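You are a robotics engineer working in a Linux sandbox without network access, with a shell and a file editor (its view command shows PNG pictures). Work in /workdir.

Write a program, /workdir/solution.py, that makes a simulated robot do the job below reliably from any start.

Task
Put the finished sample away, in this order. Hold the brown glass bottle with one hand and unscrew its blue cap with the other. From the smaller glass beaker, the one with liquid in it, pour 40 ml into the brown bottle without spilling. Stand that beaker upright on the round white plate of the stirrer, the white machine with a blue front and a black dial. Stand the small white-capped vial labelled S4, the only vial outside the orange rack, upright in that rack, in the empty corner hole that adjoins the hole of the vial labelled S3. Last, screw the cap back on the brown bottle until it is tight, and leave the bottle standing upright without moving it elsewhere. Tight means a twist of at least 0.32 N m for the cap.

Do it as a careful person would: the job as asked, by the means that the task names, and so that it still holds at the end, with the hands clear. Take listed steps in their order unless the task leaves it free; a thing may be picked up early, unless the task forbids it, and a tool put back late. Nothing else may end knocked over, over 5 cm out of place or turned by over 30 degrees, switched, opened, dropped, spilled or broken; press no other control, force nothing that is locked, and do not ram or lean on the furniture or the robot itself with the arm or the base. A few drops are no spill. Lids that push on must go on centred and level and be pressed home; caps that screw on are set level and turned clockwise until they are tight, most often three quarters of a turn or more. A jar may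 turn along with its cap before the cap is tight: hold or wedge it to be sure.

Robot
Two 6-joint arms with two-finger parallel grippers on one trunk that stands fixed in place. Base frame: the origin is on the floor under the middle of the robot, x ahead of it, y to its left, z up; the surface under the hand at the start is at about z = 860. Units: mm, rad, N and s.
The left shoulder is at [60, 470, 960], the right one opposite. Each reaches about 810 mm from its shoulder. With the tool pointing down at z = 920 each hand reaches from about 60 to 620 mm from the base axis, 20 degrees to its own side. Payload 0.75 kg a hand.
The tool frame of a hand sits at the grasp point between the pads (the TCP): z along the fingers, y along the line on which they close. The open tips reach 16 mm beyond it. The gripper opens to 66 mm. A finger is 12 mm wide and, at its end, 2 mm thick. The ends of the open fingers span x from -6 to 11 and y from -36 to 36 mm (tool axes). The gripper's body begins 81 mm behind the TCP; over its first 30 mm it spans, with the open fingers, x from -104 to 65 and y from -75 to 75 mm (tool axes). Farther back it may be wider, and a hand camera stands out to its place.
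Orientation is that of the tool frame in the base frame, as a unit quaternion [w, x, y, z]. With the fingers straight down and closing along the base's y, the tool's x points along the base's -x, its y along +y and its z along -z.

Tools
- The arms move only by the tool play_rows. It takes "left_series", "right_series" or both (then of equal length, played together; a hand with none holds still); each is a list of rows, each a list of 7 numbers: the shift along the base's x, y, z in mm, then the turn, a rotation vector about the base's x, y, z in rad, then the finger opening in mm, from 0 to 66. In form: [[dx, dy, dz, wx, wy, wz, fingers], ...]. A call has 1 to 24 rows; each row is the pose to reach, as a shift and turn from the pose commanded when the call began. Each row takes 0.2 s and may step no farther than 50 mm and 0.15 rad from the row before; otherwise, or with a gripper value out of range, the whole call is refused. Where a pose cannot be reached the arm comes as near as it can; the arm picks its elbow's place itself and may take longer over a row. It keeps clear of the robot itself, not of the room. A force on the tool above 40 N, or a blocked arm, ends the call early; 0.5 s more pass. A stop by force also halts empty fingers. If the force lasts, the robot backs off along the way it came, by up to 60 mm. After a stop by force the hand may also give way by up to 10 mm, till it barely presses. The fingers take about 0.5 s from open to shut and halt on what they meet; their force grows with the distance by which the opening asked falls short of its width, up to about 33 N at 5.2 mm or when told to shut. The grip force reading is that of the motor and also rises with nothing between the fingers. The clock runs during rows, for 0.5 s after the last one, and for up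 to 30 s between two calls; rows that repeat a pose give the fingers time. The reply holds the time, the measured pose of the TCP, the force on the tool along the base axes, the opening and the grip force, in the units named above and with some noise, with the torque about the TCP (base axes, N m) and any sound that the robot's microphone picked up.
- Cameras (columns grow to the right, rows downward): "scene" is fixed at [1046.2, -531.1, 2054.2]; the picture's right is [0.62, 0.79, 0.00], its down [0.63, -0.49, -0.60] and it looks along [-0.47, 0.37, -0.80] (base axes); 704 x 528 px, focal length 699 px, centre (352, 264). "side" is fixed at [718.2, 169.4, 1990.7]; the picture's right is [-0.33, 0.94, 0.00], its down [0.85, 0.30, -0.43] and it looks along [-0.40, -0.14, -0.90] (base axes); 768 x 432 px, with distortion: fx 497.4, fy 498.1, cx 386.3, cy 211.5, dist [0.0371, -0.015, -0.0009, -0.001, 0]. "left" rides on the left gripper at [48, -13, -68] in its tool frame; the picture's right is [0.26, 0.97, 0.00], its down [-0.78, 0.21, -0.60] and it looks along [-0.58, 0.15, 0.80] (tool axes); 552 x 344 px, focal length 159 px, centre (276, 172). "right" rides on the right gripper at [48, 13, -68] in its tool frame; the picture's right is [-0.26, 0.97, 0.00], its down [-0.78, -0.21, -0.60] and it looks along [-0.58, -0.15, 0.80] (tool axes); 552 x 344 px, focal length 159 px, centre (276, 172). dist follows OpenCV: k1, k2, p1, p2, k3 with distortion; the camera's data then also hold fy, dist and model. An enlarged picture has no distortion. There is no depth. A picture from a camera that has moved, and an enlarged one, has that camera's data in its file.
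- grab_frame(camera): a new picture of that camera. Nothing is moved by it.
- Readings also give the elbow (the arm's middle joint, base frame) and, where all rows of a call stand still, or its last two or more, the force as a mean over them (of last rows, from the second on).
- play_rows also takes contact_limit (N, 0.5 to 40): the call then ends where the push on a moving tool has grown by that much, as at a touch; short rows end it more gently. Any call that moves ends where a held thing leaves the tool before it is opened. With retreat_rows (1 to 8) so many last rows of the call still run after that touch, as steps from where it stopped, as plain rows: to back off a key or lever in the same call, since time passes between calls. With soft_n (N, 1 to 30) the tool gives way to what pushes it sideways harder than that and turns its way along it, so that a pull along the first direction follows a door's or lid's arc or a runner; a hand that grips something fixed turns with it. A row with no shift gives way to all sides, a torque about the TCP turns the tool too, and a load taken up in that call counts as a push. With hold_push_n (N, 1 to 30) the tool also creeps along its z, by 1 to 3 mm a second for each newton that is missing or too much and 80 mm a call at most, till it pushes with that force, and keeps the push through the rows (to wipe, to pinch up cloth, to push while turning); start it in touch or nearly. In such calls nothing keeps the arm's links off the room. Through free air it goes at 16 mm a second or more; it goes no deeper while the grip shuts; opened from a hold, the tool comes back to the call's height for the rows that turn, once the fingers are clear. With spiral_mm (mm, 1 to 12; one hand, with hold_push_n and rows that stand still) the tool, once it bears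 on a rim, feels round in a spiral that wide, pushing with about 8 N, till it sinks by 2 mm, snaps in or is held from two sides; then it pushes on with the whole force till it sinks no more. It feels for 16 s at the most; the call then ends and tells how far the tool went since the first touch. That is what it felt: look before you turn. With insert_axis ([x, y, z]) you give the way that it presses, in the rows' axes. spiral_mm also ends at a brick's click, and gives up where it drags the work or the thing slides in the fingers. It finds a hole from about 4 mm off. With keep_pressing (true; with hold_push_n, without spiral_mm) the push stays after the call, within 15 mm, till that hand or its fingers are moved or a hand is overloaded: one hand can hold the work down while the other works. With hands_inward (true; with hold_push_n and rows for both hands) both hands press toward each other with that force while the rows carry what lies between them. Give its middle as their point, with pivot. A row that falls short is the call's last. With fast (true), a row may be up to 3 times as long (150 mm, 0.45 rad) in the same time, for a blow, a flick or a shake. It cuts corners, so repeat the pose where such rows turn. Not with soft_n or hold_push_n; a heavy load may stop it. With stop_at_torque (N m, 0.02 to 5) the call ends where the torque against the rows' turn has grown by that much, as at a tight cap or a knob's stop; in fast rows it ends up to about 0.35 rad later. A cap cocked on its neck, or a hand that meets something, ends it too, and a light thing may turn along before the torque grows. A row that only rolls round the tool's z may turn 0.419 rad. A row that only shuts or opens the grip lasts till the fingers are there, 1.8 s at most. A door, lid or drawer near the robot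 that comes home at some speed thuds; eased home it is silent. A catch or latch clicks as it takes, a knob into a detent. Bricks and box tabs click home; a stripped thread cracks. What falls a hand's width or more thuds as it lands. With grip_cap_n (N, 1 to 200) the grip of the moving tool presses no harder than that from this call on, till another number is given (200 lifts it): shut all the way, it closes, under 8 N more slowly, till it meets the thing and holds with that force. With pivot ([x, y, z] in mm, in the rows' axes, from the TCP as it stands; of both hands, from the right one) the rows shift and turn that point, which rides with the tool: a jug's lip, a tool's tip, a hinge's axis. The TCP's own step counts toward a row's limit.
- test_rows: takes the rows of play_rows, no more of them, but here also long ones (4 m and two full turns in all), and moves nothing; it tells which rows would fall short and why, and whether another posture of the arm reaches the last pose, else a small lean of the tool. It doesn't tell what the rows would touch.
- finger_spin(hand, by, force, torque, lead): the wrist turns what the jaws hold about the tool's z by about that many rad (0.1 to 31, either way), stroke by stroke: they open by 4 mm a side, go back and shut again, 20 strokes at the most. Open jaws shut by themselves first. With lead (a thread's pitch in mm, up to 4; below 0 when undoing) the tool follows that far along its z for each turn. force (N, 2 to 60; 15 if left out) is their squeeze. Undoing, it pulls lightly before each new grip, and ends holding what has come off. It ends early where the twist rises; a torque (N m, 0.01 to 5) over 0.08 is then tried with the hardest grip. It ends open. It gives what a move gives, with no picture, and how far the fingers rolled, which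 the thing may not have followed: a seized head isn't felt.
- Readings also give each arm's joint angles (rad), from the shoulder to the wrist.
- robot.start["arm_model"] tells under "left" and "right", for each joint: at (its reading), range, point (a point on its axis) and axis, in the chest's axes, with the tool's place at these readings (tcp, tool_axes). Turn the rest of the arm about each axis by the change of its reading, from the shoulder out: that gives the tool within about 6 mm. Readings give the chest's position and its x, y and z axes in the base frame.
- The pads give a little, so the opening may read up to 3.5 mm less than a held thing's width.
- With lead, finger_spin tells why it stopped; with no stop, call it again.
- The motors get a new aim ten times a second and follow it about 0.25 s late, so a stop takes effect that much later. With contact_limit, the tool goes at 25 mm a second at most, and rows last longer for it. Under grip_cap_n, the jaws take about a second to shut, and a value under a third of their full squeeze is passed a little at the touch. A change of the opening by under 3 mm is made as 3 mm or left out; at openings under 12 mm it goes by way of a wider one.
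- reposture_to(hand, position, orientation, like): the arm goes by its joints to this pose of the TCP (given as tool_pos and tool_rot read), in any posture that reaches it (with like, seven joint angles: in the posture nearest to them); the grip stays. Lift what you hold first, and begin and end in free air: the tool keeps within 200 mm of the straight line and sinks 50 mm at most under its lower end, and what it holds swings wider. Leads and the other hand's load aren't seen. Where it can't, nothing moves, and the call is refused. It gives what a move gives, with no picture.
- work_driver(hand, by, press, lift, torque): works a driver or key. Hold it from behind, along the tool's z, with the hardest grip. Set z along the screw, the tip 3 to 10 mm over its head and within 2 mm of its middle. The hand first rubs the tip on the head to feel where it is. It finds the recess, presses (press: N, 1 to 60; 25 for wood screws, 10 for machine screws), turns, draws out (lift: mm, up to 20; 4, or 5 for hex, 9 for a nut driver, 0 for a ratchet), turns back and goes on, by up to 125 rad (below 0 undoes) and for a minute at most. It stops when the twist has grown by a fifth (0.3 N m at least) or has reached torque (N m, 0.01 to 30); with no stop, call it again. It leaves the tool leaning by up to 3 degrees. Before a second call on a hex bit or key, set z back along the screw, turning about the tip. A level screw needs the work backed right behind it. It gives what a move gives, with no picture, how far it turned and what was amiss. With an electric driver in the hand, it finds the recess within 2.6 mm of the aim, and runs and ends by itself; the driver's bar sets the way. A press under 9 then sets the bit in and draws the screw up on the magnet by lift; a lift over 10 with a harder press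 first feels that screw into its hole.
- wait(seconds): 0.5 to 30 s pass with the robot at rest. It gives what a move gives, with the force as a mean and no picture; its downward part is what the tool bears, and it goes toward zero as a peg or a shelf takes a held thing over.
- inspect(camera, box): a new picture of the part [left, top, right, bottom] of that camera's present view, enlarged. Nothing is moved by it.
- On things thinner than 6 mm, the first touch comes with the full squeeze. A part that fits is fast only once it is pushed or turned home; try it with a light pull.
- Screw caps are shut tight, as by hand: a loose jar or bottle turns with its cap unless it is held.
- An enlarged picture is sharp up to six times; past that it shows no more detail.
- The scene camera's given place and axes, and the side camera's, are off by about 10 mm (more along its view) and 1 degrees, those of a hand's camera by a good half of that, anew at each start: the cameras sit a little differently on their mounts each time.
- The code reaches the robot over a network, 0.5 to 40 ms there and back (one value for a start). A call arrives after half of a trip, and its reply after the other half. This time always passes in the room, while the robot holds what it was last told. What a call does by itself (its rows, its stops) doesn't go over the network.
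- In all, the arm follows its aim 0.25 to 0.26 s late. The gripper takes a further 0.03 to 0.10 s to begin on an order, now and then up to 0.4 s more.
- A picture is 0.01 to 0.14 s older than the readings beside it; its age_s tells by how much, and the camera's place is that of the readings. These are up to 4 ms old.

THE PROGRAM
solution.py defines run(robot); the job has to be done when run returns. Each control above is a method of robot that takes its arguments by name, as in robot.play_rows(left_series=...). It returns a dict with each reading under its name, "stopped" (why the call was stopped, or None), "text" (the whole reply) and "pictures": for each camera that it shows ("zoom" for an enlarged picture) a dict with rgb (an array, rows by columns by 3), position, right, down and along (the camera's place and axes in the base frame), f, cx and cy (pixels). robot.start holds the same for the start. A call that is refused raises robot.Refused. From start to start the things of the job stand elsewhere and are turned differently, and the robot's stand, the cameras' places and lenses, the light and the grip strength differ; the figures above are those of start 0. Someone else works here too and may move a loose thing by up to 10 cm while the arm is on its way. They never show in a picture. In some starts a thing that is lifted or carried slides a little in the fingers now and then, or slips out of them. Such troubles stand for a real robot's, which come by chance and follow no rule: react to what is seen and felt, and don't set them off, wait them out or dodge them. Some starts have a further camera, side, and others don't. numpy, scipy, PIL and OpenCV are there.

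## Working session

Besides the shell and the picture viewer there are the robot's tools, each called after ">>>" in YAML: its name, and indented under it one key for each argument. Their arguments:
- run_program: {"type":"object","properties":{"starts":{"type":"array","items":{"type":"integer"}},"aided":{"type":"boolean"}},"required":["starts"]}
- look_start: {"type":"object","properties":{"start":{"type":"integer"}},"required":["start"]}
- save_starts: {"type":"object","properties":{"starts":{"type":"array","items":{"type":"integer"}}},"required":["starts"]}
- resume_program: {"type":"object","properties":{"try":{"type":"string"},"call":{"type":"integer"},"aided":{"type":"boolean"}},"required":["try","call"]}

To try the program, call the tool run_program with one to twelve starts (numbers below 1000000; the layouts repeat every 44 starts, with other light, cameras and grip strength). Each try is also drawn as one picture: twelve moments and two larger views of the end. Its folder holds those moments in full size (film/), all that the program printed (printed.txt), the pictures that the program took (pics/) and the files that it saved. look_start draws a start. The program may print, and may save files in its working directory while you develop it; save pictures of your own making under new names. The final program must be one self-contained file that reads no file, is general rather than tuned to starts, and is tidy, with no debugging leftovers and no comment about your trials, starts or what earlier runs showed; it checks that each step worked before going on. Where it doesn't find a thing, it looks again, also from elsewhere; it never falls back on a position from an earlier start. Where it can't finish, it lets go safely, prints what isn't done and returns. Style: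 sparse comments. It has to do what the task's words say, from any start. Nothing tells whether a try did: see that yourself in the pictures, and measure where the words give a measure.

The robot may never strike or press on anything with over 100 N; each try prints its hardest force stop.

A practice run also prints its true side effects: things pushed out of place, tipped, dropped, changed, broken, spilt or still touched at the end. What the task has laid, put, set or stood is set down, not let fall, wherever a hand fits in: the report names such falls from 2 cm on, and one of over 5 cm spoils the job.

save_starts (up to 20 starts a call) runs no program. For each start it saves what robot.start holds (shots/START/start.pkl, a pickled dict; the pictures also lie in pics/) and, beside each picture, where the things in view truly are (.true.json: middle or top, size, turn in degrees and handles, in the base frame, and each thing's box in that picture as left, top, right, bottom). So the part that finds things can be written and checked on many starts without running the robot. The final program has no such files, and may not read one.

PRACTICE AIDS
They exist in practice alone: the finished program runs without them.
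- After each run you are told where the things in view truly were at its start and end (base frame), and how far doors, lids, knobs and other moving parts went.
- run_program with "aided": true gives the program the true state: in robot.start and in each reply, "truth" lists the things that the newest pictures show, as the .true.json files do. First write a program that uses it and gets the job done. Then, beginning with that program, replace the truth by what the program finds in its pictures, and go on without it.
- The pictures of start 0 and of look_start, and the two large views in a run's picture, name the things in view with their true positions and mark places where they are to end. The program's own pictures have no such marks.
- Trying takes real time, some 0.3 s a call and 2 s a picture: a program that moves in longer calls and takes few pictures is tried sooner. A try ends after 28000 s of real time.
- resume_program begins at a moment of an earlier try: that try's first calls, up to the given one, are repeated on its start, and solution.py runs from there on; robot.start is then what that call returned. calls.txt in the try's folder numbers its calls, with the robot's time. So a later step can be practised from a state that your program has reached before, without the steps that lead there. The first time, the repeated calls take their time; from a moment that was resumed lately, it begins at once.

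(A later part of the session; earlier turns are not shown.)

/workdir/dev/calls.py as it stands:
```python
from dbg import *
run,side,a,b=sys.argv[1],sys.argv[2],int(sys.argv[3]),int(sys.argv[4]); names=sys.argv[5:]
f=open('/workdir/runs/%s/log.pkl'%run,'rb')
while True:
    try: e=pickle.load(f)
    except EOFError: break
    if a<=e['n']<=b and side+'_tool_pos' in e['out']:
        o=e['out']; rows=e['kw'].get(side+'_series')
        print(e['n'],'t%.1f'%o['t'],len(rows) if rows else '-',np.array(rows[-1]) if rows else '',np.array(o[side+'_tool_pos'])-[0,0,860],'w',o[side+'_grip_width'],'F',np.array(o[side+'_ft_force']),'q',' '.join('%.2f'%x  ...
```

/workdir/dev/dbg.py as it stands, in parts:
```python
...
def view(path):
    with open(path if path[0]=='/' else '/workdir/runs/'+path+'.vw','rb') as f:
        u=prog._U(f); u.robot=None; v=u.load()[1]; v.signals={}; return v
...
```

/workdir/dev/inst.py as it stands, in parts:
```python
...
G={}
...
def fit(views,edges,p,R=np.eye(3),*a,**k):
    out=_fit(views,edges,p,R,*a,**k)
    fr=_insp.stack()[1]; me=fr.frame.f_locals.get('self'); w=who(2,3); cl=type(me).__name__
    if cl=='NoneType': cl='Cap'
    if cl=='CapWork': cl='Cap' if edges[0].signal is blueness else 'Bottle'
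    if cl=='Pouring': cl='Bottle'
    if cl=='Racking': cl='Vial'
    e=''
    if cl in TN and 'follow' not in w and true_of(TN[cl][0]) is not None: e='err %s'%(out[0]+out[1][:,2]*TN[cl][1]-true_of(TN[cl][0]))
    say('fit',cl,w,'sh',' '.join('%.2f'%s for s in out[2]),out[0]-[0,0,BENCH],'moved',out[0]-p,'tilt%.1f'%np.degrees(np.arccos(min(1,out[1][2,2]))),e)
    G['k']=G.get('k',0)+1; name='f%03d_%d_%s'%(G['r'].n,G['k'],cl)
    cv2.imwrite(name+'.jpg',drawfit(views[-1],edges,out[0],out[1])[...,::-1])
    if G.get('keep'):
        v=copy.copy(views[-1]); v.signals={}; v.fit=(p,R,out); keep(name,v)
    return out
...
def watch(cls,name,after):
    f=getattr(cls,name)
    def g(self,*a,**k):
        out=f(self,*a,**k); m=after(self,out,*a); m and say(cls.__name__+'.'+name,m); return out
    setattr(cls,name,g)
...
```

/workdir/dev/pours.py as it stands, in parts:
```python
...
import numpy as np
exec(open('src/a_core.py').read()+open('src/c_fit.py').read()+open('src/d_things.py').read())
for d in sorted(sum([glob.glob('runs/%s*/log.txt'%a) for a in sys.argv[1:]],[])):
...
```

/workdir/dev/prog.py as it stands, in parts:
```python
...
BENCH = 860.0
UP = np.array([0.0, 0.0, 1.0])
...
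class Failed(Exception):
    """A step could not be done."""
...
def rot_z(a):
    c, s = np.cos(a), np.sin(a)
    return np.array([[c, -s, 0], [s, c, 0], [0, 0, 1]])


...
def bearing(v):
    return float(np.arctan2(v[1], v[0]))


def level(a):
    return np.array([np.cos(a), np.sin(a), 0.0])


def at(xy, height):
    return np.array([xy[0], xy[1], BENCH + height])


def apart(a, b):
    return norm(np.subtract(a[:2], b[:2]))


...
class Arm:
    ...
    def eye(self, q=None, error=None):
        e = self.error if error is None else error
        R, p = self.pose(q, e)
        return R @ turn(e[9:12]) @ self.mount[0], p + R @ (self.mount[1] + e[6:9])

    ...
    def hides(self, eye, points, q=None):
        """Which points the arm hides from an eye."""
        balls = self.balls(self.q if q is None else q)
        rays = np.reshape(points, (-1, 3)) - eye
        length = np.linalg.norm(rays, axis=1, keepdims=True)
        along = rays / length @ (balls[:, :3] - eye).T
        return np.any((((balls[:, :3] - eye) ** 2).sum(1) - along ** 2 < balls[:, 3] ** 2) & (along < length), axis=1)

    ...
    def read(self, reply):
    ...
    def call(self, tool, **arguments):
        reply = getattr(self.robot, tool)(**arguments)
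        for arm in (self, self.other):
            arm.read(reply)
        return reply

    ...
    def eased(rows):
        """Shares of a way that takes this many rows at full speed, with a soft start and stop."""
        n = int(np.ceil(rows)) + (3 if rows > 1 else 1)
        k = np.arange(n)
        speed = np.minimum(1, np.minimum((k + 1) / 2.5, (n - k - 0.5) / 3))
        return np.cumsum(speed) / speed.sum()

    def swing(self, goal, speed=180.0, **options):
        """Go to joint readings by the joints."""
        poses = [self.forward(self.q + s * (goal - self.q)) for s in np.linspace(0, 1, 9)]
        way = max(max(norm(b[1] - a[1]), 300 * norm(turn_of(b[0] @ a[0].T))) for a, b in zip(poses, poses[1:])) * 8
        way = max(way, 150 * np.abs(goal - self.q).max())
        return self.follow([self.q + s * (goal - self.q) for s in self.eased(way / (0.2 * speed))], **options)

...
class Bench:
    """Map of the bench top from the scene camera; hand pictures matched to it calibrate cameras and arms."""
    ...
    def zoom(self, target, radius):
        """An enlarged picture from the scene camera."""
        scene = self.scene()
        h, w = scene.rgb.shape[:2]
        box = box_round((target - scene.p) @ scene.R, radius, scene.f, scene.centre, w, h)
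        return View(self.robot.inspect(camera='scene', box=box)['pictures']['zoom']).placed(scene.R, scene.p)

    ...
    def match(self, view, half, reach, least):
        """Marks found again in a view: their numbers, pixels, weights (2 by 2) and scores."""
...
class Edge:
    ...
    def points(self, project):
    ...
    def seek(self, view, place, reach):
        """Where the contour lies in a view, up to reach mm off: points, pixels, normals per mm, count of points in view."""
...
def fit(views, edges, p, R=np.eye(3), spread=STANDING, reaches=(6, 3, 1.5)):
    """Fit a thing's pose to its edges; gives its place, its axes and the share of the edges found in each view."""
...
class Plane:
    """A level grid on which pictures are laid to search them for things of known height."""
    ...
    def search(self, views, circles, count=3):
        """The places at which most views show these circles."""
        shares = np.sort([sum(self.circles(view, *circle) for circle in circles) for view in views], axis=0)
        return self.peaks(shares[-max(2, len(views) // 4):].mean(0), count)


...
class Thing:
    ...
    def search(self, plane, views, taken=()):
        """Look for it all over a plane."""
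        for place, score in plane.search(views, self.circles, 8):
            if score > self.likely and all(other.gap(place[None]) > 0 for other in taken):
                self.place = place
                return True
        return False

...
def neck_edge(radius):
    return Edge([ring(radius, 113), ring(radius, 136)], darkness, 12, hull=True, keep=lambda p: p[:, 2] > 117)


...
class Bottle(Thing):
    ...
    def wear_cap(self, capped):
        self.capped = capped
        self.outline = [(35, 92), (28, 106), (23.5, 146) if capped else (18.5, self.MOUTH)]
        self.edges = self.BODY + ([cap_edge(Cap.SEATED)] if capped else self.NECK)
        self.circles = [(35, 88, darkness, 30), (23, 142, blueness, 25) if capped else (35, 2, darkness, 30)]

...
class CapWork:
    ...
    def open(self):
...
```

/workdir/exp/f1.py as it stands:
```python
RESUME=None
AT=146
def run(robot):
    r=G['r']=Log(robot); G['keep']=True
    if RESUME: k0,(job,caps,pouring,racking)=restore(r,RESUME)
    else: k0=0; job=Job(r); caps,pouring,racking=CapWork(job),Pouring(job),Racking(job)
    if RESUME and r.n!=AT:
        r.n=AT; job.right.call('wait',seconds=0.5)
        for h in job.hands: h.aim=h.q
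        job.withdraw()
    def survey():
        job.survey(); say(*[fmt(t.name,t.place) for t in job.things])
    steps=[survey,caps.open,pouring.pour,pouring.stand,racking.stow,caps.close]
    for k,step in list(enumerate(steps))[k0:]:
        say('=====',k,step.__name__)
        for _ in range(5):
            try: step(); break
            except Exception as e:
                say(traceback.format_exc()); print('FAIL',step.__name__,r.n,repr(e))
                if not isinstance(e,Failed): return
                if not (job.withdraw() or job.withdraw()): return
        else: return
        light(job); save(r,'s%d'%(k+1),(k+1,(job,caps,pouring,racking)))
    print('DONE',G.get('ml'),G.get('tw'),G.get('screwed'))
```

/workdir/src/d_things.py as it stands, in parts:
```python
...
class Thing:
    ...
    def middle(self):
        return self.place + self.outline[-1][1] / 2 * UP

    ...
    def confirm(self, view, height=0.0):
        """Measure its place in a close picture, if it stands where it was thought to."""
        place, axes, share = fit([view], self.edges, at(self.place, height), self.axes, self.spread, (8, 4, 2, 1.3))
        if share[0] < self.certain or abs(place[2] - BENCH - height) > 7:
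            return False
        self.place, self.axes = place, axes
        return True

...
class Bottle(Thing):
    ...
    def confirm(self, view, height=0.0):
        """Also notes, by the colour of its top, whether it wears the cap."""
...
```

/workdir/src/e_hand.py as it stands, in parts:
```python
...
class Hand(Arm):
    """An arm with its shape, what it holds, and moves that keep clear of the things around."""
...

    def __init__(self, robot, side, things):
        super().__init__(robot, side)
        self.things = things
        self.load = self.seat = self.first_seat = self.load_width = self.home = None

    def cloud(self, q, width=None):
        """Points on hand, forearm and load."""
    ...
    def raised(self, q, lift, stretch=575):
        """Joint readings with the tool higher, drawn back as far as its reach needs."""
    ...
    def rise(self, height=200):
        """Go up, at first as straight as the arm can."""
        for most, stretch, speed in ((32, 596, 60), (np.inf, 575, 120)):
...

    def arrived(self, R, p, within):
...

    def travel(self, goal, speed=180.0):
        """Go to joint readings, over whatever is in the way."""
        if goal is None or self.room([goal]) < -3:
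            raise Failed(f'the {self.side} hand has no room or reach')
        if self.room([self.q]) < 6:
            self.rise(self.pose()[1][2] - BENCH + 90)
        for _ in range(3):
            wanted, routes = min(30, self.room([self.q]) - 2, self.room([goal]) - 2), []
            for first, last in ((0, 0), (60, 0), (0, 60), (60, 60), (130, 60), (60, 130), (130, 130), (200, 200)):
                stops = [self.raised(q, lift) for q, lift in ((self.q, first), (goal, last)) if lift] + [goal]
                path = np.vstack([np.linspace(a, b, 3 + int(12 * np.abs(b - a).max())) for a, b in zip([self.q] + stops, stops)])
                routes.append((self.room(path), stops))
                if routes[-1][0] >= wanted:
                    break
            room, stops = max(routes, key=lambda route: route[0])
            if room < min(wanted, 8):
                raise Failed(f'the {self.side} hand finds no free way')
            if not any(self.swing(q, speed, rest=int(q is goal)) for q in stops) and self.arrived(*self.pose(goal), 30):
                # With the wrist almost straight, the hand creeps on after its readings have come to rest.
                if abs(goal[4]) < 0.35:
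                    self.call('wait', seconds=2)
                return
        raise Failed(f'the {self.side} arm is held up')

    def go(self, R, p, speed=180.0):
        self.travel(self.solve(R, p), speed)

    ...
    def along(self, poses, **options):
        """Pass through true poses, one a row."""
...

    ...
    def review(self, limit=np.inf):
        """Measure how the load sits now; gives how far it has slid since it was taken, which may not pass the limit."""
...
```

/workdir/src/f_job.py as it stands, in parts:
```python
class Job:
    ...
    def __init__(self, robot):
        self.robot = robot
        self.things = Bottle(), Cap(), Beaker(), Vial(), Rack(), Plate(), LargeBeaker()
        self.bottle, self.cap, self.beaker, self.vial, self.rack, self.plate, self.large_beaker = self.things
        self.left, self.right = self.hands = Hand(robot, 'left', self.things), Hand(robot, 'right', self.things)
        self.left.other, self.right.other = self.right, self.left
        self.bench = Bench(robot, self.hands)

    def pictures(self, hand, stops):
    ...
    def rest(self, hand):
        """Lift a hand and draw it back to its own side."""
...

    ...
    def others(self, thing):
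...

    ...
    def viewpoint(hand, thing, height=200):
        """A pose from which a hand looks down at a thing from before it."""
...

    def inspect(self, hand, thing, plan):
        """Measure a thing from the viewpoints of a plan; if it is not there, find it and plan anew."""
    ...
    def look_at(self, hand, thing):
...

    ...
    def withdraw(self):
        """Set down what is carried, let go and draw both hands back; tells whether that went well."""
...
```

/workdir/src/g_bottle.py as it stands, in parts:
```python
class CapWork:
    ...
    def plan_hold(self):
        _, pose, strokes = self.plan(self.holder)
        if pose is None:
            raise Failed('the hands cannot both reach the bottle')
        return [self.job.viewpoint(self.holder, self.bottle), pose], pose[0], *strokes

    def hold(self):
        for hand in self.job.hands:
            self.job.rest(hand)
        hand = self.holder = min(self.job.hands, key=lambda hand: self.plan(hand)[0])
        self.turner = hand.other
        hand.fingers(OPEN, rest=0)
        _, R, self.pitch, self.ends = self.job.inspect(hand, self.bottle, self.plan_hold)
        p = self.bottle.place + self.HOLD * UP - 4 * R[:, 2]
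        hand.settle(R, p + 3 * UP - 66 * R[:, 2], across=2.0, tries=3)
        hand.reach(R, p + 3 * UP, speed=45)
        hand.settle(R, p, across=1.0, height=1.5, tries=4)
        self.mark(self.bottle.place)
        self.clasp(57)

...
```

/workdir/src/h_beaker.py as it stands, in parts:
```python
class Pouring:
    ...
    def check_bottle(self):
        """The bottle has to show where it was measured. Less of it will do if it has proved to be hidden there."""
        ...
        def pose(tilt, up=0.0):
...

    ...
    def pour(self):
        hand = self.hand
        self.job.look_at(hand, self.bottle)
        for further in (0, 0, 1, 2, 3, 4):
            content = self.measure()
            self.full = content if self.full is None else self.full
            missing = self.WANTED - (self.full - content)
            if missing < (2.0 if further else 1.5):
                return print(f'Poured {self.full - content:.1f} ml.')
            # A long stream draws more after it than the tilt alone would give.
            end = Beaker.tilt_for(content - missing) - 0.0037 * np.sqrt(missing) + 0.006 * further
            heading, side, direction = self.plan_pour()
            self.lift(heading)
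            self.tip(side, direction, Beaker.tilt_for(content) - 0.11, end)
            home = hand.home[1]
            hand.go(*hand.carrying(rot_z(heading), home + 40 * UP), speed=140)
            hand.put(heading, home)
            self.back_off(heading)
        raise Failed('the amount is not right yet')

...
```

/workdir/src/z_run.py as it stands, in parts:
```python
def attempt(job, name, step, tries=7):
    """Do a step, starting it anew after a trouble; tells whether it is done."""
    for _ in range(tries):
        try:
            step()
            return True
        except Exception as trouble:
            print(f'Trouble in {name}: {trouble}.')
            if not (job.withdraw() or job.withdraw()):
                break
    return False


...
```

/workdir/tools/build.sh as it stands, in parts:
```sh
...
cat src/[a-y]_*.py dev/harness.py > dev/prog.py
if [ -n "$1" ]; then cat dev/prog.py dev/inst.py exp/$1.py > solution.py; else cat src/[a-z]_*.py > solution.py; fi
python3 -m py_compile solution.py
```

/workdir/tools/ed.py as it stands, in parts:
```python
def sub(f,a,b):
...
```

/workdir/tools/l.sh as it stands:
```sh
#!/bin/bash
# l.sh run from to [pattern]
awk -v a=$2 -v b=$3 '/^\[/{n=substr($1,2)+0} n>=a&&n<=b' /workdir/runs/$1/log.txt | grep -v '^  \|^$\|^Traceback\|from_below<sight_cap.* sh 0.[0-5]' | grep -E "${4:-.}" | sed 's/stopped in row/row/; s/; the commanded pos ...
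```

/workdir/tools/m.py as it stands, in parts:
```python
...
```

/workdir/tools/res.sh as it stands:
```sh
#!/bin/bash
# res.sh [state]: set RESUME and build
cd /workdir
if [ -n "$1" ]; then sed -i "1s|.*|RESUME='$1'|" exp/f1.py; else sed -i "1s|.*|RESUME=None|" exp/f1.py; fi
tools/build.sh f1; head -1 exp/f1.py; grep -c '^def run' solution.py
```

```bash
cd /workdir; grep -A16 '^\[182 t368\] Traceback' runs/055_start72/log.txt | cut -c1-150; W=200 tools/l.sh 055_start72 260 300 'review|Pouring|TIGHT|Failed|check'; cd dev; python3 calls.py 055_start72 right 178 190 'small beaker'; cd ..; W=200 tools/l.sh 055_start39 130 240 'review|Pouring|TIGHT|Failed|check'; grep TIGHT runs/055*/log.txt; python3 tools/m.py 3 560 '055_start36/f268*.jpg' '055_start36/f283*.jpg' '055_start36/f06*Bottle.jpg' '055_start72/f182_r*.jpg'
```

```text
[182 t368] Traceback (most recent call last):
  File "solution.py", line 2152, in run
    try: step(); break
         ~~~~^^
  File "solution.py", line 1881, in pour
    self.tip(side, direction, Beaker.tilt_for(content) - 0.11, end)
    ~~~~~~~~^^^^^^^^^^^^^^^^^^^^^^^^^^^^^^^^^^^^^^^^^^^^^^^^^^^^^^^
  File "solution.py", line 2094, in g
    out=f(self,*a,**k); m=after(self,out,*a); m and say(cls.__name__+'.'+name,m); return out
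  File "solution.py", line 1848, in tip
    hand.go(*pose(0.5, 20), speed=140)
    ~~~~~~~^^^^^^^^^^^^^^^^^^^^^^^^^^^
  File "solution.py", line 1184, in go
    self.travel(self.solve(R, p), speed)
    ~~~~~~~~~~~^^^^^^^^^^^^^^^^^^^^^^^^^
  File "solution.py", line 2105, in travel
    return _travel(s,goal,*a,**k)
[260 t497] Pouring.measure 20.61
[260 t497] Pouring.plan_pour 0.71 -0.25 0.55 spout 1.31
[270 t518] review Beaker lift<pour same err [-9.6 -1.9 1.8] tilt 0.11 0
[273 t524] review Beaker tip<g same err [-7.8 -1.2 -0.4] tilt 29.52 29
[274 t524] fit Bottle check_bottle<tip<g sh 0.37 [313.4 -211.3 -0.3] moved [0.2 0.4 0.3] tilt0.0 err [-7.6 -2.3 -0.3]
[276 t528] review Beaker tip<g same err [-9.4 -1.1 -0.6] tilt 69.48 69
[278 t529] review Beaker tip<g same err [-9. -0.5 -0.8] tilt 69.86 69
[281 t542] Pouring.tip 69.34 76.37 76.40
[286 t552] review Beaker put<pour same err [-9.5 -1.7 1.6] tilt 0.38 1
178 t362.1 7 [ 3.6  0.6  5.6  0.  -0.  -0.  66. ] [ 291.4 -329.5   36.4] w 65.5 F [-0.2  2.8  2.5] q 0.32 -0.41 2.88 2.10 0.35 -2.46  ([350.0, -296.0, 896.0], -91.0, 0)
179 t364.5 9 [ 32.8  35.3 -12.3   0.    0.    0.   66. ] [ 322.5 -294.9   25. ] w 65.5 F [-9.1 -5.5  3.2] q 0.44 -0.18 2.76 2.49 0.38 -2.78  ([350.0, -296.0, 896.0], -91.0, 0)
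180 t365.8 3 [0. 0. 0. 0. 0. 0. 0.] [ 322.7 -294.4   25.2] w 49.7 F [-9.  -3.5  1.2] q 0.45 -0.18 2.76 2.48 0.38 -2.77  ([348.0, -293.0, 896.0], -92.0, 0)
181 t367.8 7 [ 8.9 -5.4 53.4  0.  -0.1 -0.   0. ] [ 330.6 -299.3   66.9] w 51.1 F [ 4.2 -3.4 -7.7] q 0.45 -0.35 2.71 2.06 0.21 -2.33  ([350.0, -294.0, 918.0], -93.0, 8)
183 t369.7 -  [ 331.2 -299.    67.5] w 50.0 F [ 4.7 -4.3 -6.8] q 0.45 -0.35 2.70 2.06 0.21 -2.33  ([351.0, -294.0, 919.0], -93.0, 9)
184 t370.4 -  [ 331.1 -298.6   67.7] w 50.0 F [ 6.2 -3.4 -6.1] q 0.45 -0.35 2.70 2.06 0.21 -2.33  ([351.0, -294.0, 919.0], -93.0, 9)
185 t372.2 6 [ 5.6 -1.5 38.9  0.  -0.  -0.   0. ] [ 336.7 -300.2  105.2] w 50.0 F [ 2.3 -1.  -2.4] q 0.45 -0.46 2.64 1.33 0.18 -1.58  ([350.0, -295.0, 952.0], -93.0, 8)
186 t373.4 3 [ -7.8  -4.9 -36.9  -0.    0.1   0.    0. ] [ 333.1 -302.5   81.9] w 50.0 F [-1.8  2.9  0.8] q 0.44 -0.41 2.67 1.55 0.18 -1.81  ([348.0, -297.0, 930.0], -93.0, 7)
187 t375.9 -  [ 332.6 -302.7   80.8] w 50.0 F [-3.4  2.9  0. ] q 0.44 -0.40 2.67 1.55 0.18 -1.81  ([348.0, -297.0, 929.0], -93.0, 7)
189 t378.1 6 [  5.8   2.7 -18.3  -0.1   0.1  -0.    0. ] [ 335.1 -302.7   60.1] w 50.0 F [-8.5 -7.5 -1. ] q 0.47 -0.33 2.62 0.99 0.15 -1.25  ([344.0, -299.0, 904.0], -93.0, 2)
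190 t380.1 7 [ 0.5  1.7  2.9  0.  -0.   0.   0. ] [ 335.3 -300.4   61.3] w 50.0 F [-1.6 -2.6 -0.2] q 0.48 -0.33 2.62 0.99 0.14 -1.25  ([345.0, -297.0, 905.0], -93.0, 2)
[149 t321] Pouring.measure 54.98
[149 t321] Pouring.plan_pour 0.67 -0.25 -0.28 spout 2.44
[158 t336] review Beaker lift<pour same err [8.2 0.9 1.8] tilt 0.18 0
[162 t344] review Beaker tip<g same err [7.4 -0.5 0.7] tilt 28.99 29
[163 t344] fit Bottle check_bottle<tip<g sh 0.25 [401. -65.2 1.1] moved [-0.8 -0.1 0.1] tilt0.0 err [8. 0.8 1.1]
[164 t344] fit Bottle check_bottle<tip<g sh 0.72 [400.2 -64.5 1.2] moved [-1.6 0.7 0.1] tilt0.0 err [7.2 1.5 1.2]
[166 t348] review Beaker tip<g same err [7.9 0.2 1.3] tilt 53.25 53
[168 t349] review Beaker tip<g same err [8.2 -0.3 1.1] tilt 53.90 54
[172 t365] Pouring.tip 53.77 77.49 77.48
[177 t375] review Beaker put<pour NEW turn [0.9 -3.4 0. ] foot [-1.1 -0.2 1.4] err [8. 0.4 1.5] tilt 3.45 1
[197 t405] Pouring.measure 17.29
[197 t405] Pouring.plan_pour 0.68 -0.25 -0.28 spout 2.53
[208 t424] review Beaker lift<pour same err [8.9 1.4 1.1] tilt 0.33 0
[212 t433] review Beaker tip<g same err [8.5 -0.1 0.9] tilt 28.86 29
[213 t433] fit Bottle check_bottle<tip<g sh 0.26 [401.3 -65.4 0.9] moved [-0.5 -0.3 -0.2] tilt0.0 err [8.3 0.6 0.9]
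[214 t433] fit Bottle check_bottle<tip<g sh 0.71 [400.2 -64.5 1.2] moved [-1.6 0.7 0.1] tilt0.0 err [7.2 1.5 1.2]
[216 t437] review Beaker tip<g same err [7.5 0.4 0.7] tilt 70.75 71
[218 t438] review Beaker tip<g same err [7.8 0.4 0.7] tilt 71.26 71
[221 t451] Pouring.tip 71.18 78.51 78.45
[226 t461] review Beaker put<pour same err [9.1 1. 2. ] tilt 0.59 1
runs/055_start39/log.txt:[113 t264] TIGHT right go<set_aside<unscrew 4.0 50.0
```

View /workdir/v/a.png

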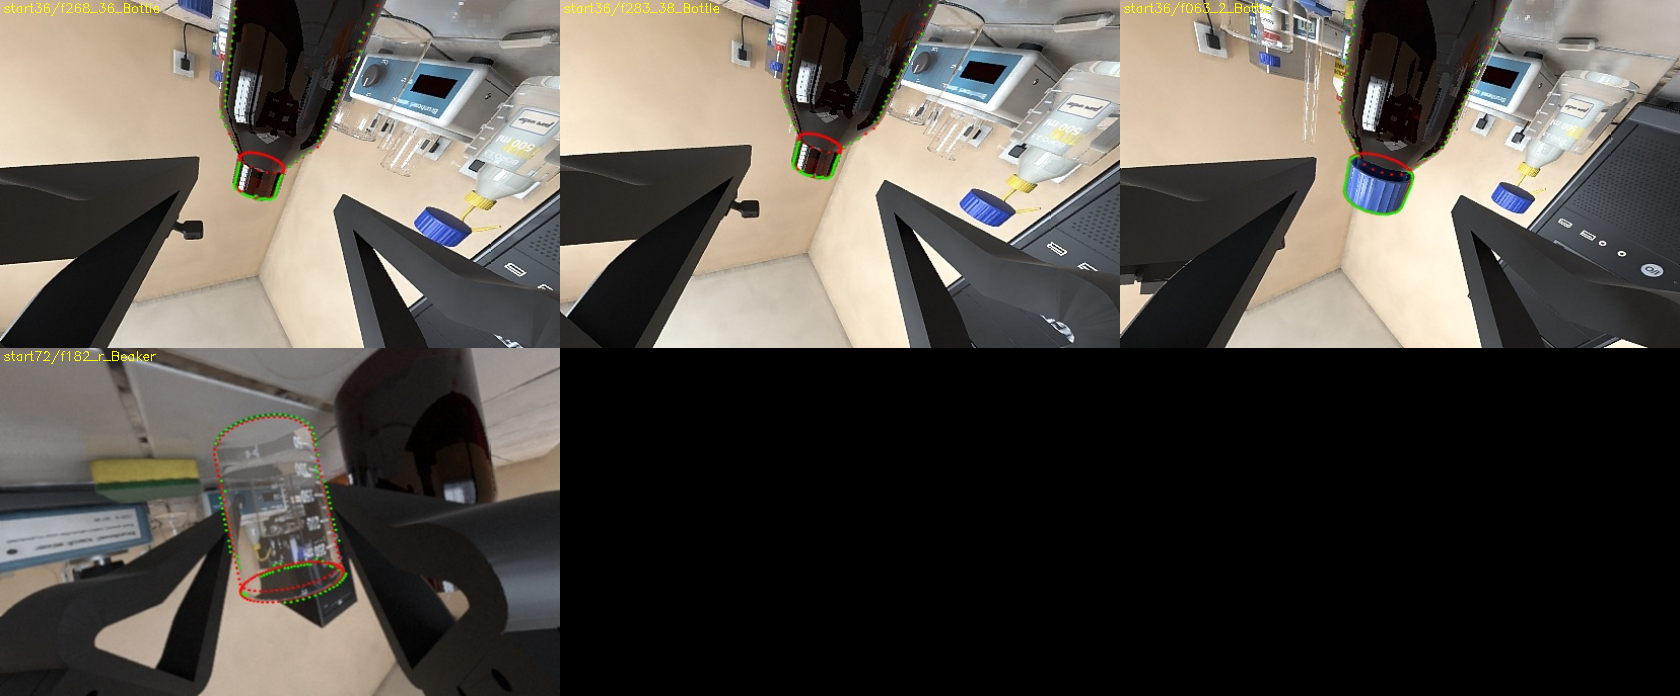

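```bash
cd /workdir; python3 - <<'E'
import glob,re
for d in sorted(glob.glob('runs/045_*')+glob.glob('runs/050_*')+glob.glob('runs/055_*')):
    L=open(d+'/log.txt').read().split('\n'); out=[]
    for i,l in enumerate(L):
        if 'CapWork.hold' in l:
            f=[x for x in L[:i] if 'fit Bottle confirm' in x][-2:]
            s=[x for x in L[:i] if 'shut' in x and 'brown' in x]
            n=int(re.match(r'\[(\d+)',f[-1]).group(1)); s=[x for x in s if int(re.match(r'\[(\d+)',x).group(1))>n]
            out.append(l.split()[3]+' '+re.search(r'moved (\[.*?\])',f[-1]).group(1)+' w'+','.join(x.split()[6] for x in s))
    print(d[5:],*out,sep=' | ')
E
```

```text
045_start10 | left [-0.7 -1.4  1. ] w59.10 | left [-0.3 -2.5  2.9] w59.50
045_start15 | left [ 1.8 -0.5  0.7] w58.40 | left [ 2.3 -2.2  2.9] w56.40,59.10
045_start163 | left [ 0.8 -0.4  1.6] w58.00 | left [1.  0.2 1.7] w60.80
045_start17 | left [ 3.6 -0.8  0. ] w60.10 | left [ 3.3 -2.   1.4] w56.80,58.70
045_start21 | left [2.4 0.  0.4] w56.20,59.00 | left [ 3.1 -2.1  2.1] w59.80
045_start23 | left [ 1.1 -0.1  2.5] w58.50 | left [ 4.6 -3.4  5.3] w55.90,58.60
045_start4 | left [ 1.9  0.2 -0.1] w58.80 | left [ 3.  -1.9  1.1] w56.40,58.80
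045_start8 | left [-0.2  0.6  0.9] w56.90,60.10 | left [ 2.8 -2.4  3.8] w55.40,58.30
050_start24 | left [ 1.1 -1.8  0.3] w57.40 | left [ 2.2 -2.9  1.7] w59.40
050_start27 | left [ 1.9 -2.7 -0.1] w56.40,59.20 | left [ 2.4 -4.7  1.4] w56.40,58.90
050_start28 | left [ 0.1 -1.9  0.2] w60.90
050_start29 | left [3.4 0.5 1.8] w58.80 | left [ 3.1 -0.9  2.3] w56.80,58.40
050_start30 | left [2.2 3.2 1. ] w61.50 | left [ 1.2 -0.2  3.2] w56.50,59.50
050_start32 | left [ 4.4  0.8 -0. ] w58.80 | left [ 3.9 -1.   1.8] w58.80
050_start33 | left [ 0.6 -1.   1.1] w60.00 | left [ 0.5 -1.7  2.5] w56.40,58.70
050_start34 | left [ 1.6 -1.1 -0. ] w60.10 | left [ 2.4 -3.2  2. ] w58.30
055_start36 | left [ 1.6 -0.5  0.6] w57.70 | left [ 7.3 -8.8  6.5] w51.90,57.30
055_start37 | left [ 0.6 -0.4  1.6] w58.50
055_start38 | left [-0.2 -0.6  1. ] w57.10 | left [-0.  -1.   1.9] w56.20,61.00
055_start39 | left [ 0.3 -2.1  1.3] w58.90 | left [ 1.7 -3.6  3.1] w56.90,59.70
055_start40 | left [ 1.9 -0.6  1.9] w59.80 | left [ 2. -1.  3.] w57.00,56.60,59.20
055_start41 | left [ 1.8 -0.9 -0.9] w58.50 | left [ 3.3 -1.7  1.2] w57.30
055_start42 | left [-0.4 -2.5 -0.2] w61.40 | left [  4.8 -10.1   6.2] w52.50,59.60
055_start72 | left [ 0.3 -1.3 -0. ] w58.80 | left [  5.8 -15.2   4.6] w53.50,57.00,57.00,57.70
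```

```bash
cd /workdir/dev; cat > closefit.py <<'E'
from dbg import *
import re
for d in sorted(glob.glob('/workdir/runs/045_*')+glob.glob('/workdir/runs/050_*')+glob.glob('/workdir/runs/055_*')):
    L=open(d+'/log.txt').read().split('\n'); out=[]
    for k,i in enumerate([i for i,l in enumerate(L) if 'CapWork.hold' in l]):
        f=[x for x in L[:i] if 'fit Bottle confirm' in x][-1]; n=int(re.match(r'\[(\d+)',f).group(1))
        v=view(glob.glob(d+'/f%03d_*Bottle.vw'%n)[0]); p=v.fit[0]; b=Bottle(); b.wear_cap(k==0); a=bearing(p-v.p)
        for sz,edges in ((2,b.edges),(.7,b.edges),(.3,b.edges),(.7,b.BODY+[neck_edge(18.4)] if k else b.edges)):
            q,_,sh=fit([v],edges,p,np.eye(3),(10,10,sz,1e-5,1e-5,1e-5),(8,4,2,1.3)); out.append('%5.1f %4.1f %4.1f %.2f'%(*((q-p)@rot_z(a)),sh[0]))
        print(d[14:].ljust(13),k,*out,sep=' | '); out=[]
E
python3 closefit.py | sort -t'|' -k2,2 -s
```

```text
045_start10   | 0 |   1.0 -1.3  1.0 0.59 |   0.2 -1.2  0.4 0.58 |  -0.2 -1.2  0.2 0.58 |   0.2 -1.2  0.4 0.58
045_start15   | 0 |   1.4  1.2  0.7 0.56 |   1.0  1.3  0.5 0.55 |   0.7  1.3  0.2 0.54 |   1.0  1.3  0.5 0.55
045_start163  | 0 |   0.6  0.7  1.6 0.60 |  -0.1  0.7  0.9 0.60 |  -0.9  0.7  0.3 0.57 |  -0.1  0.7  0.9 0.60
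045_start17   | 0 |   2.9  2.2  0.0 0.61 |   2.8  2.2  0.0 0.61 |   2.8  2.2  0.0 0.62 |   2.8  2.2  0.0 0.61
045_start21   | 0 |   2.3  0.7  0.4 0.68 |   2.2  0.7  0.3 0.67 |   2.0  0.7  0.1 0.67 |   2.2  0.7  0.3 0.67
045_start23   | 0 |   0.8  0.8  2.5 0.55 |  -0.8  0.8  1.3 0.51 |  -2.0  0.9  0.3 0.50 |  -0.8  0.8  1.3 0.51
045_start4    | 0 |   1.3  1.4 -0.1 0.56 |   1.4  1.4  0.1 0.57 |   1.4  1.4  0.0 0.57 |   1.4  1.4  0.1 0.57
045_start8    | 0 |  -0.6  0.1  0.9 0.62 |  -1.0  0.1  0.5 0.60 |  -1.4  0.1  0.2 0.55 |  -1.0  0.1  0.5 0.60
050_start24   | 0 |   2.1 -0.0  0.3 0.61 |   2.0 -0.0  0.2 0.60 |   1.8 -0.0  0.1 0.59 |   2.0 -0.0  0.2 0.60
050_start27   | 0 |   3.4  0.1 -0.1 0.57 |   3.5  0.0  0.0 0.57 |   3.4  0.0 -0.0 0.56 |   3.5  0.0  0.0 0.57
050_start28   | 0 |   1.7 -0.8  0.2 0.63 |   1.4 -0.8 -0.0 0.57 |   1.5 -0.8  0.0 0.57 |   1.4 -0.8 -0.0 0.57
050_start29   | 0 |   2.8  2.0  1.8 0.51 |   1.6  2.1  0.8 0.50 |   0.9  2.2  0.2 0.48 |   1.6  2.1  0.8 0.50
050_start30   | 0 |   0.3  3.8  1.0 0.53 |  -0.3  3.8  0.5 0.51 |  -0.8  3.9  0.1 0.52 |  -0.3  3.8  0.5 0.51
050_start32   | 0 |   3.5  2.8 -0.0 0.60 |   3.6  2.8 -0.0 0.58 |   3.6  2.8  0.0 0.59 |   3.6  2.8 -0.0 0.58
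050_start33   | 0 |   1.2 -0.1  1.1 0.55 |   0.7 -0.1  0.7 0.54 |   0.2 -0.1  0.2 0.52 |   0.7 -0.1  0.7 0.54
050_start34   | 0 |   1.8  0.6 -0.0 0.55 |   1.8  0.5 -0.0 0.55 |   1.8  0.5 -0.0 0.55 |   1.8  0.5 -0.0 0.55
055_start36   | 0 |   1.6  0.7  0.6 0.63 |   1.0  0.8  0.2 0.67 |   0.8  0.8  0.1 0.66 |   1.0  0.8  0.2 0.67
055_start37   | 0 |   0.7  0.3  1.7 0.56 |  -0.3  0.4  0.9 0.52 |  -1.1  0.4  0.3 0.50 |  -0.3  0.4  0.9 0.52
055_start38   | 0 |   0.3 -0.5  1.0 0.60 |  -0.0 -0.5  0.7 0.60 |  -0.6 -0.5  0.3 0.60 |  -0.0 -0.5  0.7 0.60
055_start39   | 0 |   1.9 -1.0  1.3 0.53 |   1.0 -1.0  0.7 0.56 |   0.4 -1.0  0.2 0.56 |   1.0 -1.0  0.7 0.56
055_start40   | 0 |   1.9  0.7  1.9 0.61 |   1.0  0.7  1.1 0.60 |  -0.0  0.7  0.3 0.56 |   1.0  0.7  1.1 0.60
055_start41   | 0 |   2.0  0.4 -0.9 0.65 |   2.4  0.5 -0.6 0.64 |   3.0  0.5 -0.2 0.65 |   2.4  0.5 -0.6 0.64
055_start42   | 0 |   1.9 -1.7 -0.2 0.57 |   1.8 -1.7 -0.3 0.56 |   2.1 -1.7 -0.1 0.57 |   1.8 -1.7 -0.3 0.56
055_start72   | 0 |   1.3 -0.3 -0.0 0.58 |   1.2 -0.3 -0.1 0.57 |   1.3 -0.3 -0.0 0.58 |   1.2 -0.3 -0.1 0.57
045_start10   | 1 |   2.2 -1.3  2.9 0.67 |  -1.2 -1.0  0.9 0.48 |  -2.4 -0.9  0.2 0.49 |   0.2 -0.4  1.0 0.56
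045_start15   | 1 |   3.2  0.6  2.9 0.55 |  -0.4  1.0  0.6 0.41 |  -1.2  0.7  0.1 0.41 |   0.4  1.5  0.4 0.47
045_start163  | 1 |   0.2  1.0  1.7 0.61 |  -1.2  1.0  0.7 0.60 |  -2.0  1.0  0.2 0.57 |  -0.3  1.6  0.7 0.53
045_start17   | 1 |   3.5  1.7  1.4 0.61 |   2.7  1.7  0.9 0.64 |   1.5  1.9  0.2 0.66 |   3.4  1.8  0.8 0.44
045_start21   | 1 |   3.5  1.2  2.1 0.68 |   2.3  1.2  1.3 0.64 |   1.0  1.2  0.3 0.61 |   3.5  1.8  1.4 0.58
045_start23   | 1 |   5.2  2.4  5.3 0.63 |   1.3  1.8  1.1 0.37 |   4.9  2.4  0.1 0.44 |   5.3  2.6  0.1 0.34
045_start4    | 1 |   3.3  1.3  1.1 0.53 |   2.7  1.3  0.4 0.48 |   2.3  1.4  0.1 0.50 |   4.7  1.9  0.5 0.46
045_start8    | 1 |   3.4  1.2  3.8 0.45 |  -1.4  0.1  0.8 0.52 |  -2.3  0.1  0.2 0.47 |  -0.7  0.2  0.6 0.52
050_start24   | 1 |   3.6 -0.3  1.7 0.66 |   2.3 -0.3  0.9 0.69 |   1.4 -0.3  0.2 0.65 |   4.3 -0.7  1.4 0.61
050_start27   | 1 |   5.2 -0.6  1.4 0.63 |   4.1 -0.6  0.6 0.60 |   3.5 -0.6  0.2 0.59 |   4.7 -0.3  0.5 0.42
050_start29   | 1 |   2.4  2.1  2.3 0.65 |   1.0  2.2  1.3 0.66 |  -0.8  2.5  0.2 0.56 |   1.1  2.7  0.8 0.64
050_start30   | 1 |   0.8  0.9  3.2 0.55 |  -3.0  1.2  0.7 0.53 |  -3.9  1.3  0.2 0.51 |  -1.2  1.9  1.2 0.61
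050_start32   | 1 |   3.1  2.6  1.8 0.68 |   1.5  2.6  0.8 0.65 |   0.6  2.6  0.2 0.66 |   3.0  3.2  1.0 0.65
050_start33   | 1 |   1.6 -0.7  2.5 0.68 |  -0.0 -0.7  1.2 0.66 |  -1.9 -0.4  0.1 0.47 |   0.5  0.1  1.0 0.48
050_start34   | 1 |   4.1  0.0  2.1 0.62 |   1.3  0.3  0.2 0.70 |   1.0  0.3  0.0 0.63 |   2.6  0.9  0.4 0.62
055_start36   | 1 |  11.3  1.7  6.5 0.73 |  11.8  1.7  0.4 0.54 |  11.0  1.8  0.1 0.48 |   2.4  0.7  0.8 0.37
055_start38   | 1 |   0.8 -0.6  1.9 0.68 |  -0.4 -0.7  1.0 0.62 |  -1.0 -0.9  0.2 0.53 |   1.1 -0.1  1.2 0.56
055_start39   | 1 |   4.0 -0.7  3.2 0.63 |  -0.4 -0.3  0.6 0.51 |  -1.3 -0.3  0.1 0.49 |   0.6  0.4  0.6 0.55
055_start40   | 1 |   2.1  0.9  3.0 0.76 |   0.4  0.9  1.7 0.74 |  -1.9  1.2  0.3 0.56 |   1.0  1.0  1.5 0.51
055_start41   | 1 |   3.2  1.8  1.2 0.70 |   2.6  1.8  0.7 0.69 |   1.9  1.8  0.2 0.72 |   4.3  1.4  1.1 0.67
055_start42   | 1 |  11.1 -1.3  6.2 0.67 |   1.6 -1.4  0.7 0.49 |   0.8 -1.1  0.2 0.49 |   2.5 -1.0  0.6 0.42
055_start72   | 1 |  16.2 -1.1  4.6 0.46 |   7.6  0.9 -0.0 0.46 |   7.6  0.9 -0.0 0.42 |   8.0  0.9  0.0 0.48
```

```bash
cd /workdir; PYTHONPATH=tools python3 - <<'E'
from ed import sub
import re
s=open('src/e_hand.py').read()
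a=s.index('    def travel(self'); b=s.index('    def go(self')
s=s[:a]+'''    def lowness(self, q):
        """How far the hand has to rise to pass over the things, wherever they may have been moved to."""
        lack = BENCH + 155 - self.cloud(q)[:, 2].min()
        return lack if lack > 10 else 0

    def route(self, goal, least):
        """Stops on a free way to joint readings, which are reached from at least so far above."""
        wanted, routes = min(30, self.room([self.q]) - 2, self.room([goal]) - 2), []
        for first, last in ((0, 0), (60, 0), (0, 60), (60, 60), (130, 60), (60, 130), (130, 130), (200, 200)):
            stops = [self.raised(q, lift) for q, lift in ((self.q, first), (goal, max(last, least))) if lift] + [goal]
            path = np.vstack([np.linspace(a, b, 3 + int(12 * np.abs(b - a).max())) for a, b in zip([self.q] + stops, stops)])
            routes.append((self.room(path), stops))
            if routes[-1][0] >= wanted:
                break
        room, stops = max(routes, key=lambda route: route[0])
        if room < min(wanted, 8):
            raise Failed(f'the {self.side} hand finds no free way')
        return stops

    def travel(self, goal, speed=180.0):
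        """Go to joint readings: up, across and down, unless they are close by."""
        if goal is None or self.room([goal]) < -3:
            raise Failed(f'the {self.side} hand has no room or reach')
        for _ in range(3):
            p, low = self.pose()[1], self.lowness(goal)
            far = apart(p, self.pose(goal)[1]) > 75
            if far:
                self.rise(p[2] - BENCH + self.lowness(self.q))
            for q in self.route(goal, low if far else 0):
                stop = self.swing(q, speed, rest=int(q is goal))
                if stop:
                    break
                if low:
                    self.watch()
            if not stop and self.arrived(*self.pose(goal), 30):
                # With the wrist almost straight, the hand creeps on after its readings have come to rest.
                if abs(goal[4]) < 0.35:
                    self.call('wait', seconds=2)
                return
        raise Failed(f'the {self.side} arm is held up')

'''+s[b:]
open('src/e_hand.py','w').write(s)
sub('e_hand.py','''    def __init__(self, robot, side, things):
        super().__init__(robot, side)
        self.things = things
''','''    def __init__(self, robot, side, things, watch):
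        super().__init__(robot, side)
        self.things, self.watch = things, watch
''')
sub('f_job.py','''        self.left, self.right = self.hands = Hand(robot, 'left', self.things), Hand(robot, 'right', self.things)
        self.left.other, self.right.other = self.right, self.left
        self.bench = Bench(robot, self.hands)
''','''        self.left, self.right = self.hands = [Hand(robot, side, self.things, self.mind_bottle) for side in ('left', 'right')]
        self.left.other, self.right.other = self.right, self.left
        self.bench = Bench(robot, self.hands)
        self.missed = None

    def mind_bottle(self):
        """The tall bottle is easily knocked over: see that nobody has moved it, as far as it shows beside the arms."""
        bottle, place = self.bottle, self.bottle.place
        if place is None or (self.missed is not None and apart(self.missed, place) < 6):
            return
        view = self.bench.zoom(bottle.middle(), 170)

        def clear(points):
            behind = view.p + 1.3 * (place + points - view.p)
            return (points[:, 2] < 110) & ~self.left.hides(view.p, behind) & ~self.right.hides(view.p, behind)

        body = copy.copy(bottle.BODY[0])
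        body.keep = clear
        if body.seek(view, lambda points: place + points, 1)[3] < 25:
            return
        seen, _, share = fit([view], [body], place, reaches=(8, 4, 2, 1.3))
        if share[0] < 0.25 or apart(seen, place) > 10:
            self.missed = place
            if not (bottle.search(Plane(place[:2] - 140, place[:2] + 140), [view], self.others(bottle)) and bottle.confirm(view)):
                bottle.place = place
            raise Failed('the bottle is no longer where it was')
''')
sub('h_beaker.py','''        hand.go(*pose(0.5, 20), speed=140)
        hand.review(self.SLIDE)
        self.check_bottle()
        try:
            hand.along([pose(0.5 + s * (start - 0.5), 20 - 20 * s) for s in hand.eased(8)])
''','''        hand.go(*pose(0.5, 50), speed=140)
        hand.review(self.SLIDE)
        self.check_bottle()
        try:
            hand.along([pose(0.5 + s * (start - 0.5), 50 - 50 * s) for s in hand.eased(9)])
''')
sub('g_bottle.py','''        return [self.job.viewpoint(self.holder, self.bottle), pose], pose[0], *strokes
''','''        return [pose], pose[0], *strokes
''')
sub('g_bottle.py','''        _, R, self.pitch, self.ends = self.job.inspect(hand, self.bottle, self.plan_hold)
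        p = self.bottle.place + self.HOLD * UP - 4 * R[:, 2]
''','''        self.job.look_at(hand, self.bottle)
        from_above = self.bottle.place
        _, R, self.pitch, self.ends = self.job.inspect(hand, self.bottle, self.plan_hold)
        # Close up the bottle's foot is out of view, so its distance is better known from above.
        ahead = level(bearing(R[:, 2]))
        beyond = ahead @ (self.bottle.place - from_above)
        if abs(beyond) < 20:
            self.bottle.place = self.bottle.place - (beyond - np.clip(beyond, -2, 3)) * ahead
        p = at(self.bottle.place, self.HOLD) - 4 * R[:, 2]
''')
sub('d_things.py','abs(place[2] - BENCH - height) > 7','abs(place[2] - BENCH - height) > 10')
sub('z_run.py','''    for _ in range(tries):
        try:
            step()
''','''    for again in range(tries):
        try:
            if again and job.bottle.place is not None:
                job.look_at(job.right, job.bottle)
                job.rest(job.right)
            step()
''')
sub('z_run.py','if not (job.withdraw() or job.withdraw()):','if not any(job.withdraw() for _ in range(3)):')
s=open('exp/f1.py').read()
s=s.replace("""        for _ in range(5):
            try: step(); break""","""        for again in range(6):
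            try:
                if again and job.bottle.place is not None: job.look_at(job.right,job.bottle); job.rest(job.right)
                step(); break""").replace("if not (job.withdraw() or job.withdraw()): return","if not any(job.withdraw() for _ in range(3)): return").replace("AT=146","AT=None").replace("if RESUME and r.n!=AT:","if RESUME and AT:")
open('exp/f1.py','w').write(s)
s=open('dev/inst.py').read()
s=s.replace("    if cl=='NoneType': cl='Cap'\n","    if cl=='NoneType': cl='Cap'\n    if cl=='Job': cl='Bottle'; w='mind n%d'%edges[0].seek(views[0],lambda c:p+c,1)[3]\n")
s=s.replace("    G['k']=G.get('k',0)+1;","    if w[:4]=='mind' and out[2][0]>.5: return out\n    G['k']=G.get('k',0)+1;")
open('dev/inst.py','w').write(s)
E
grep -n "HOLD" src/*.py; tools/res.sh
```

```text
src/g_bottle.py:6:    HOLD, GRIP, HOVER, LOOSELY = 102.0, 143.0, 144.0, 56.0
src/g_bottle.py:44:                poses = [(R, at(place, self.HOLD + 3) - s * R[:, 2]) for s in (75, 50, 25, 4)]
src/g_bottle.py:82:        p = at(self.bottle.place, self.HOLD) - 4 * R[:, 2]
RESUME=None
1
```

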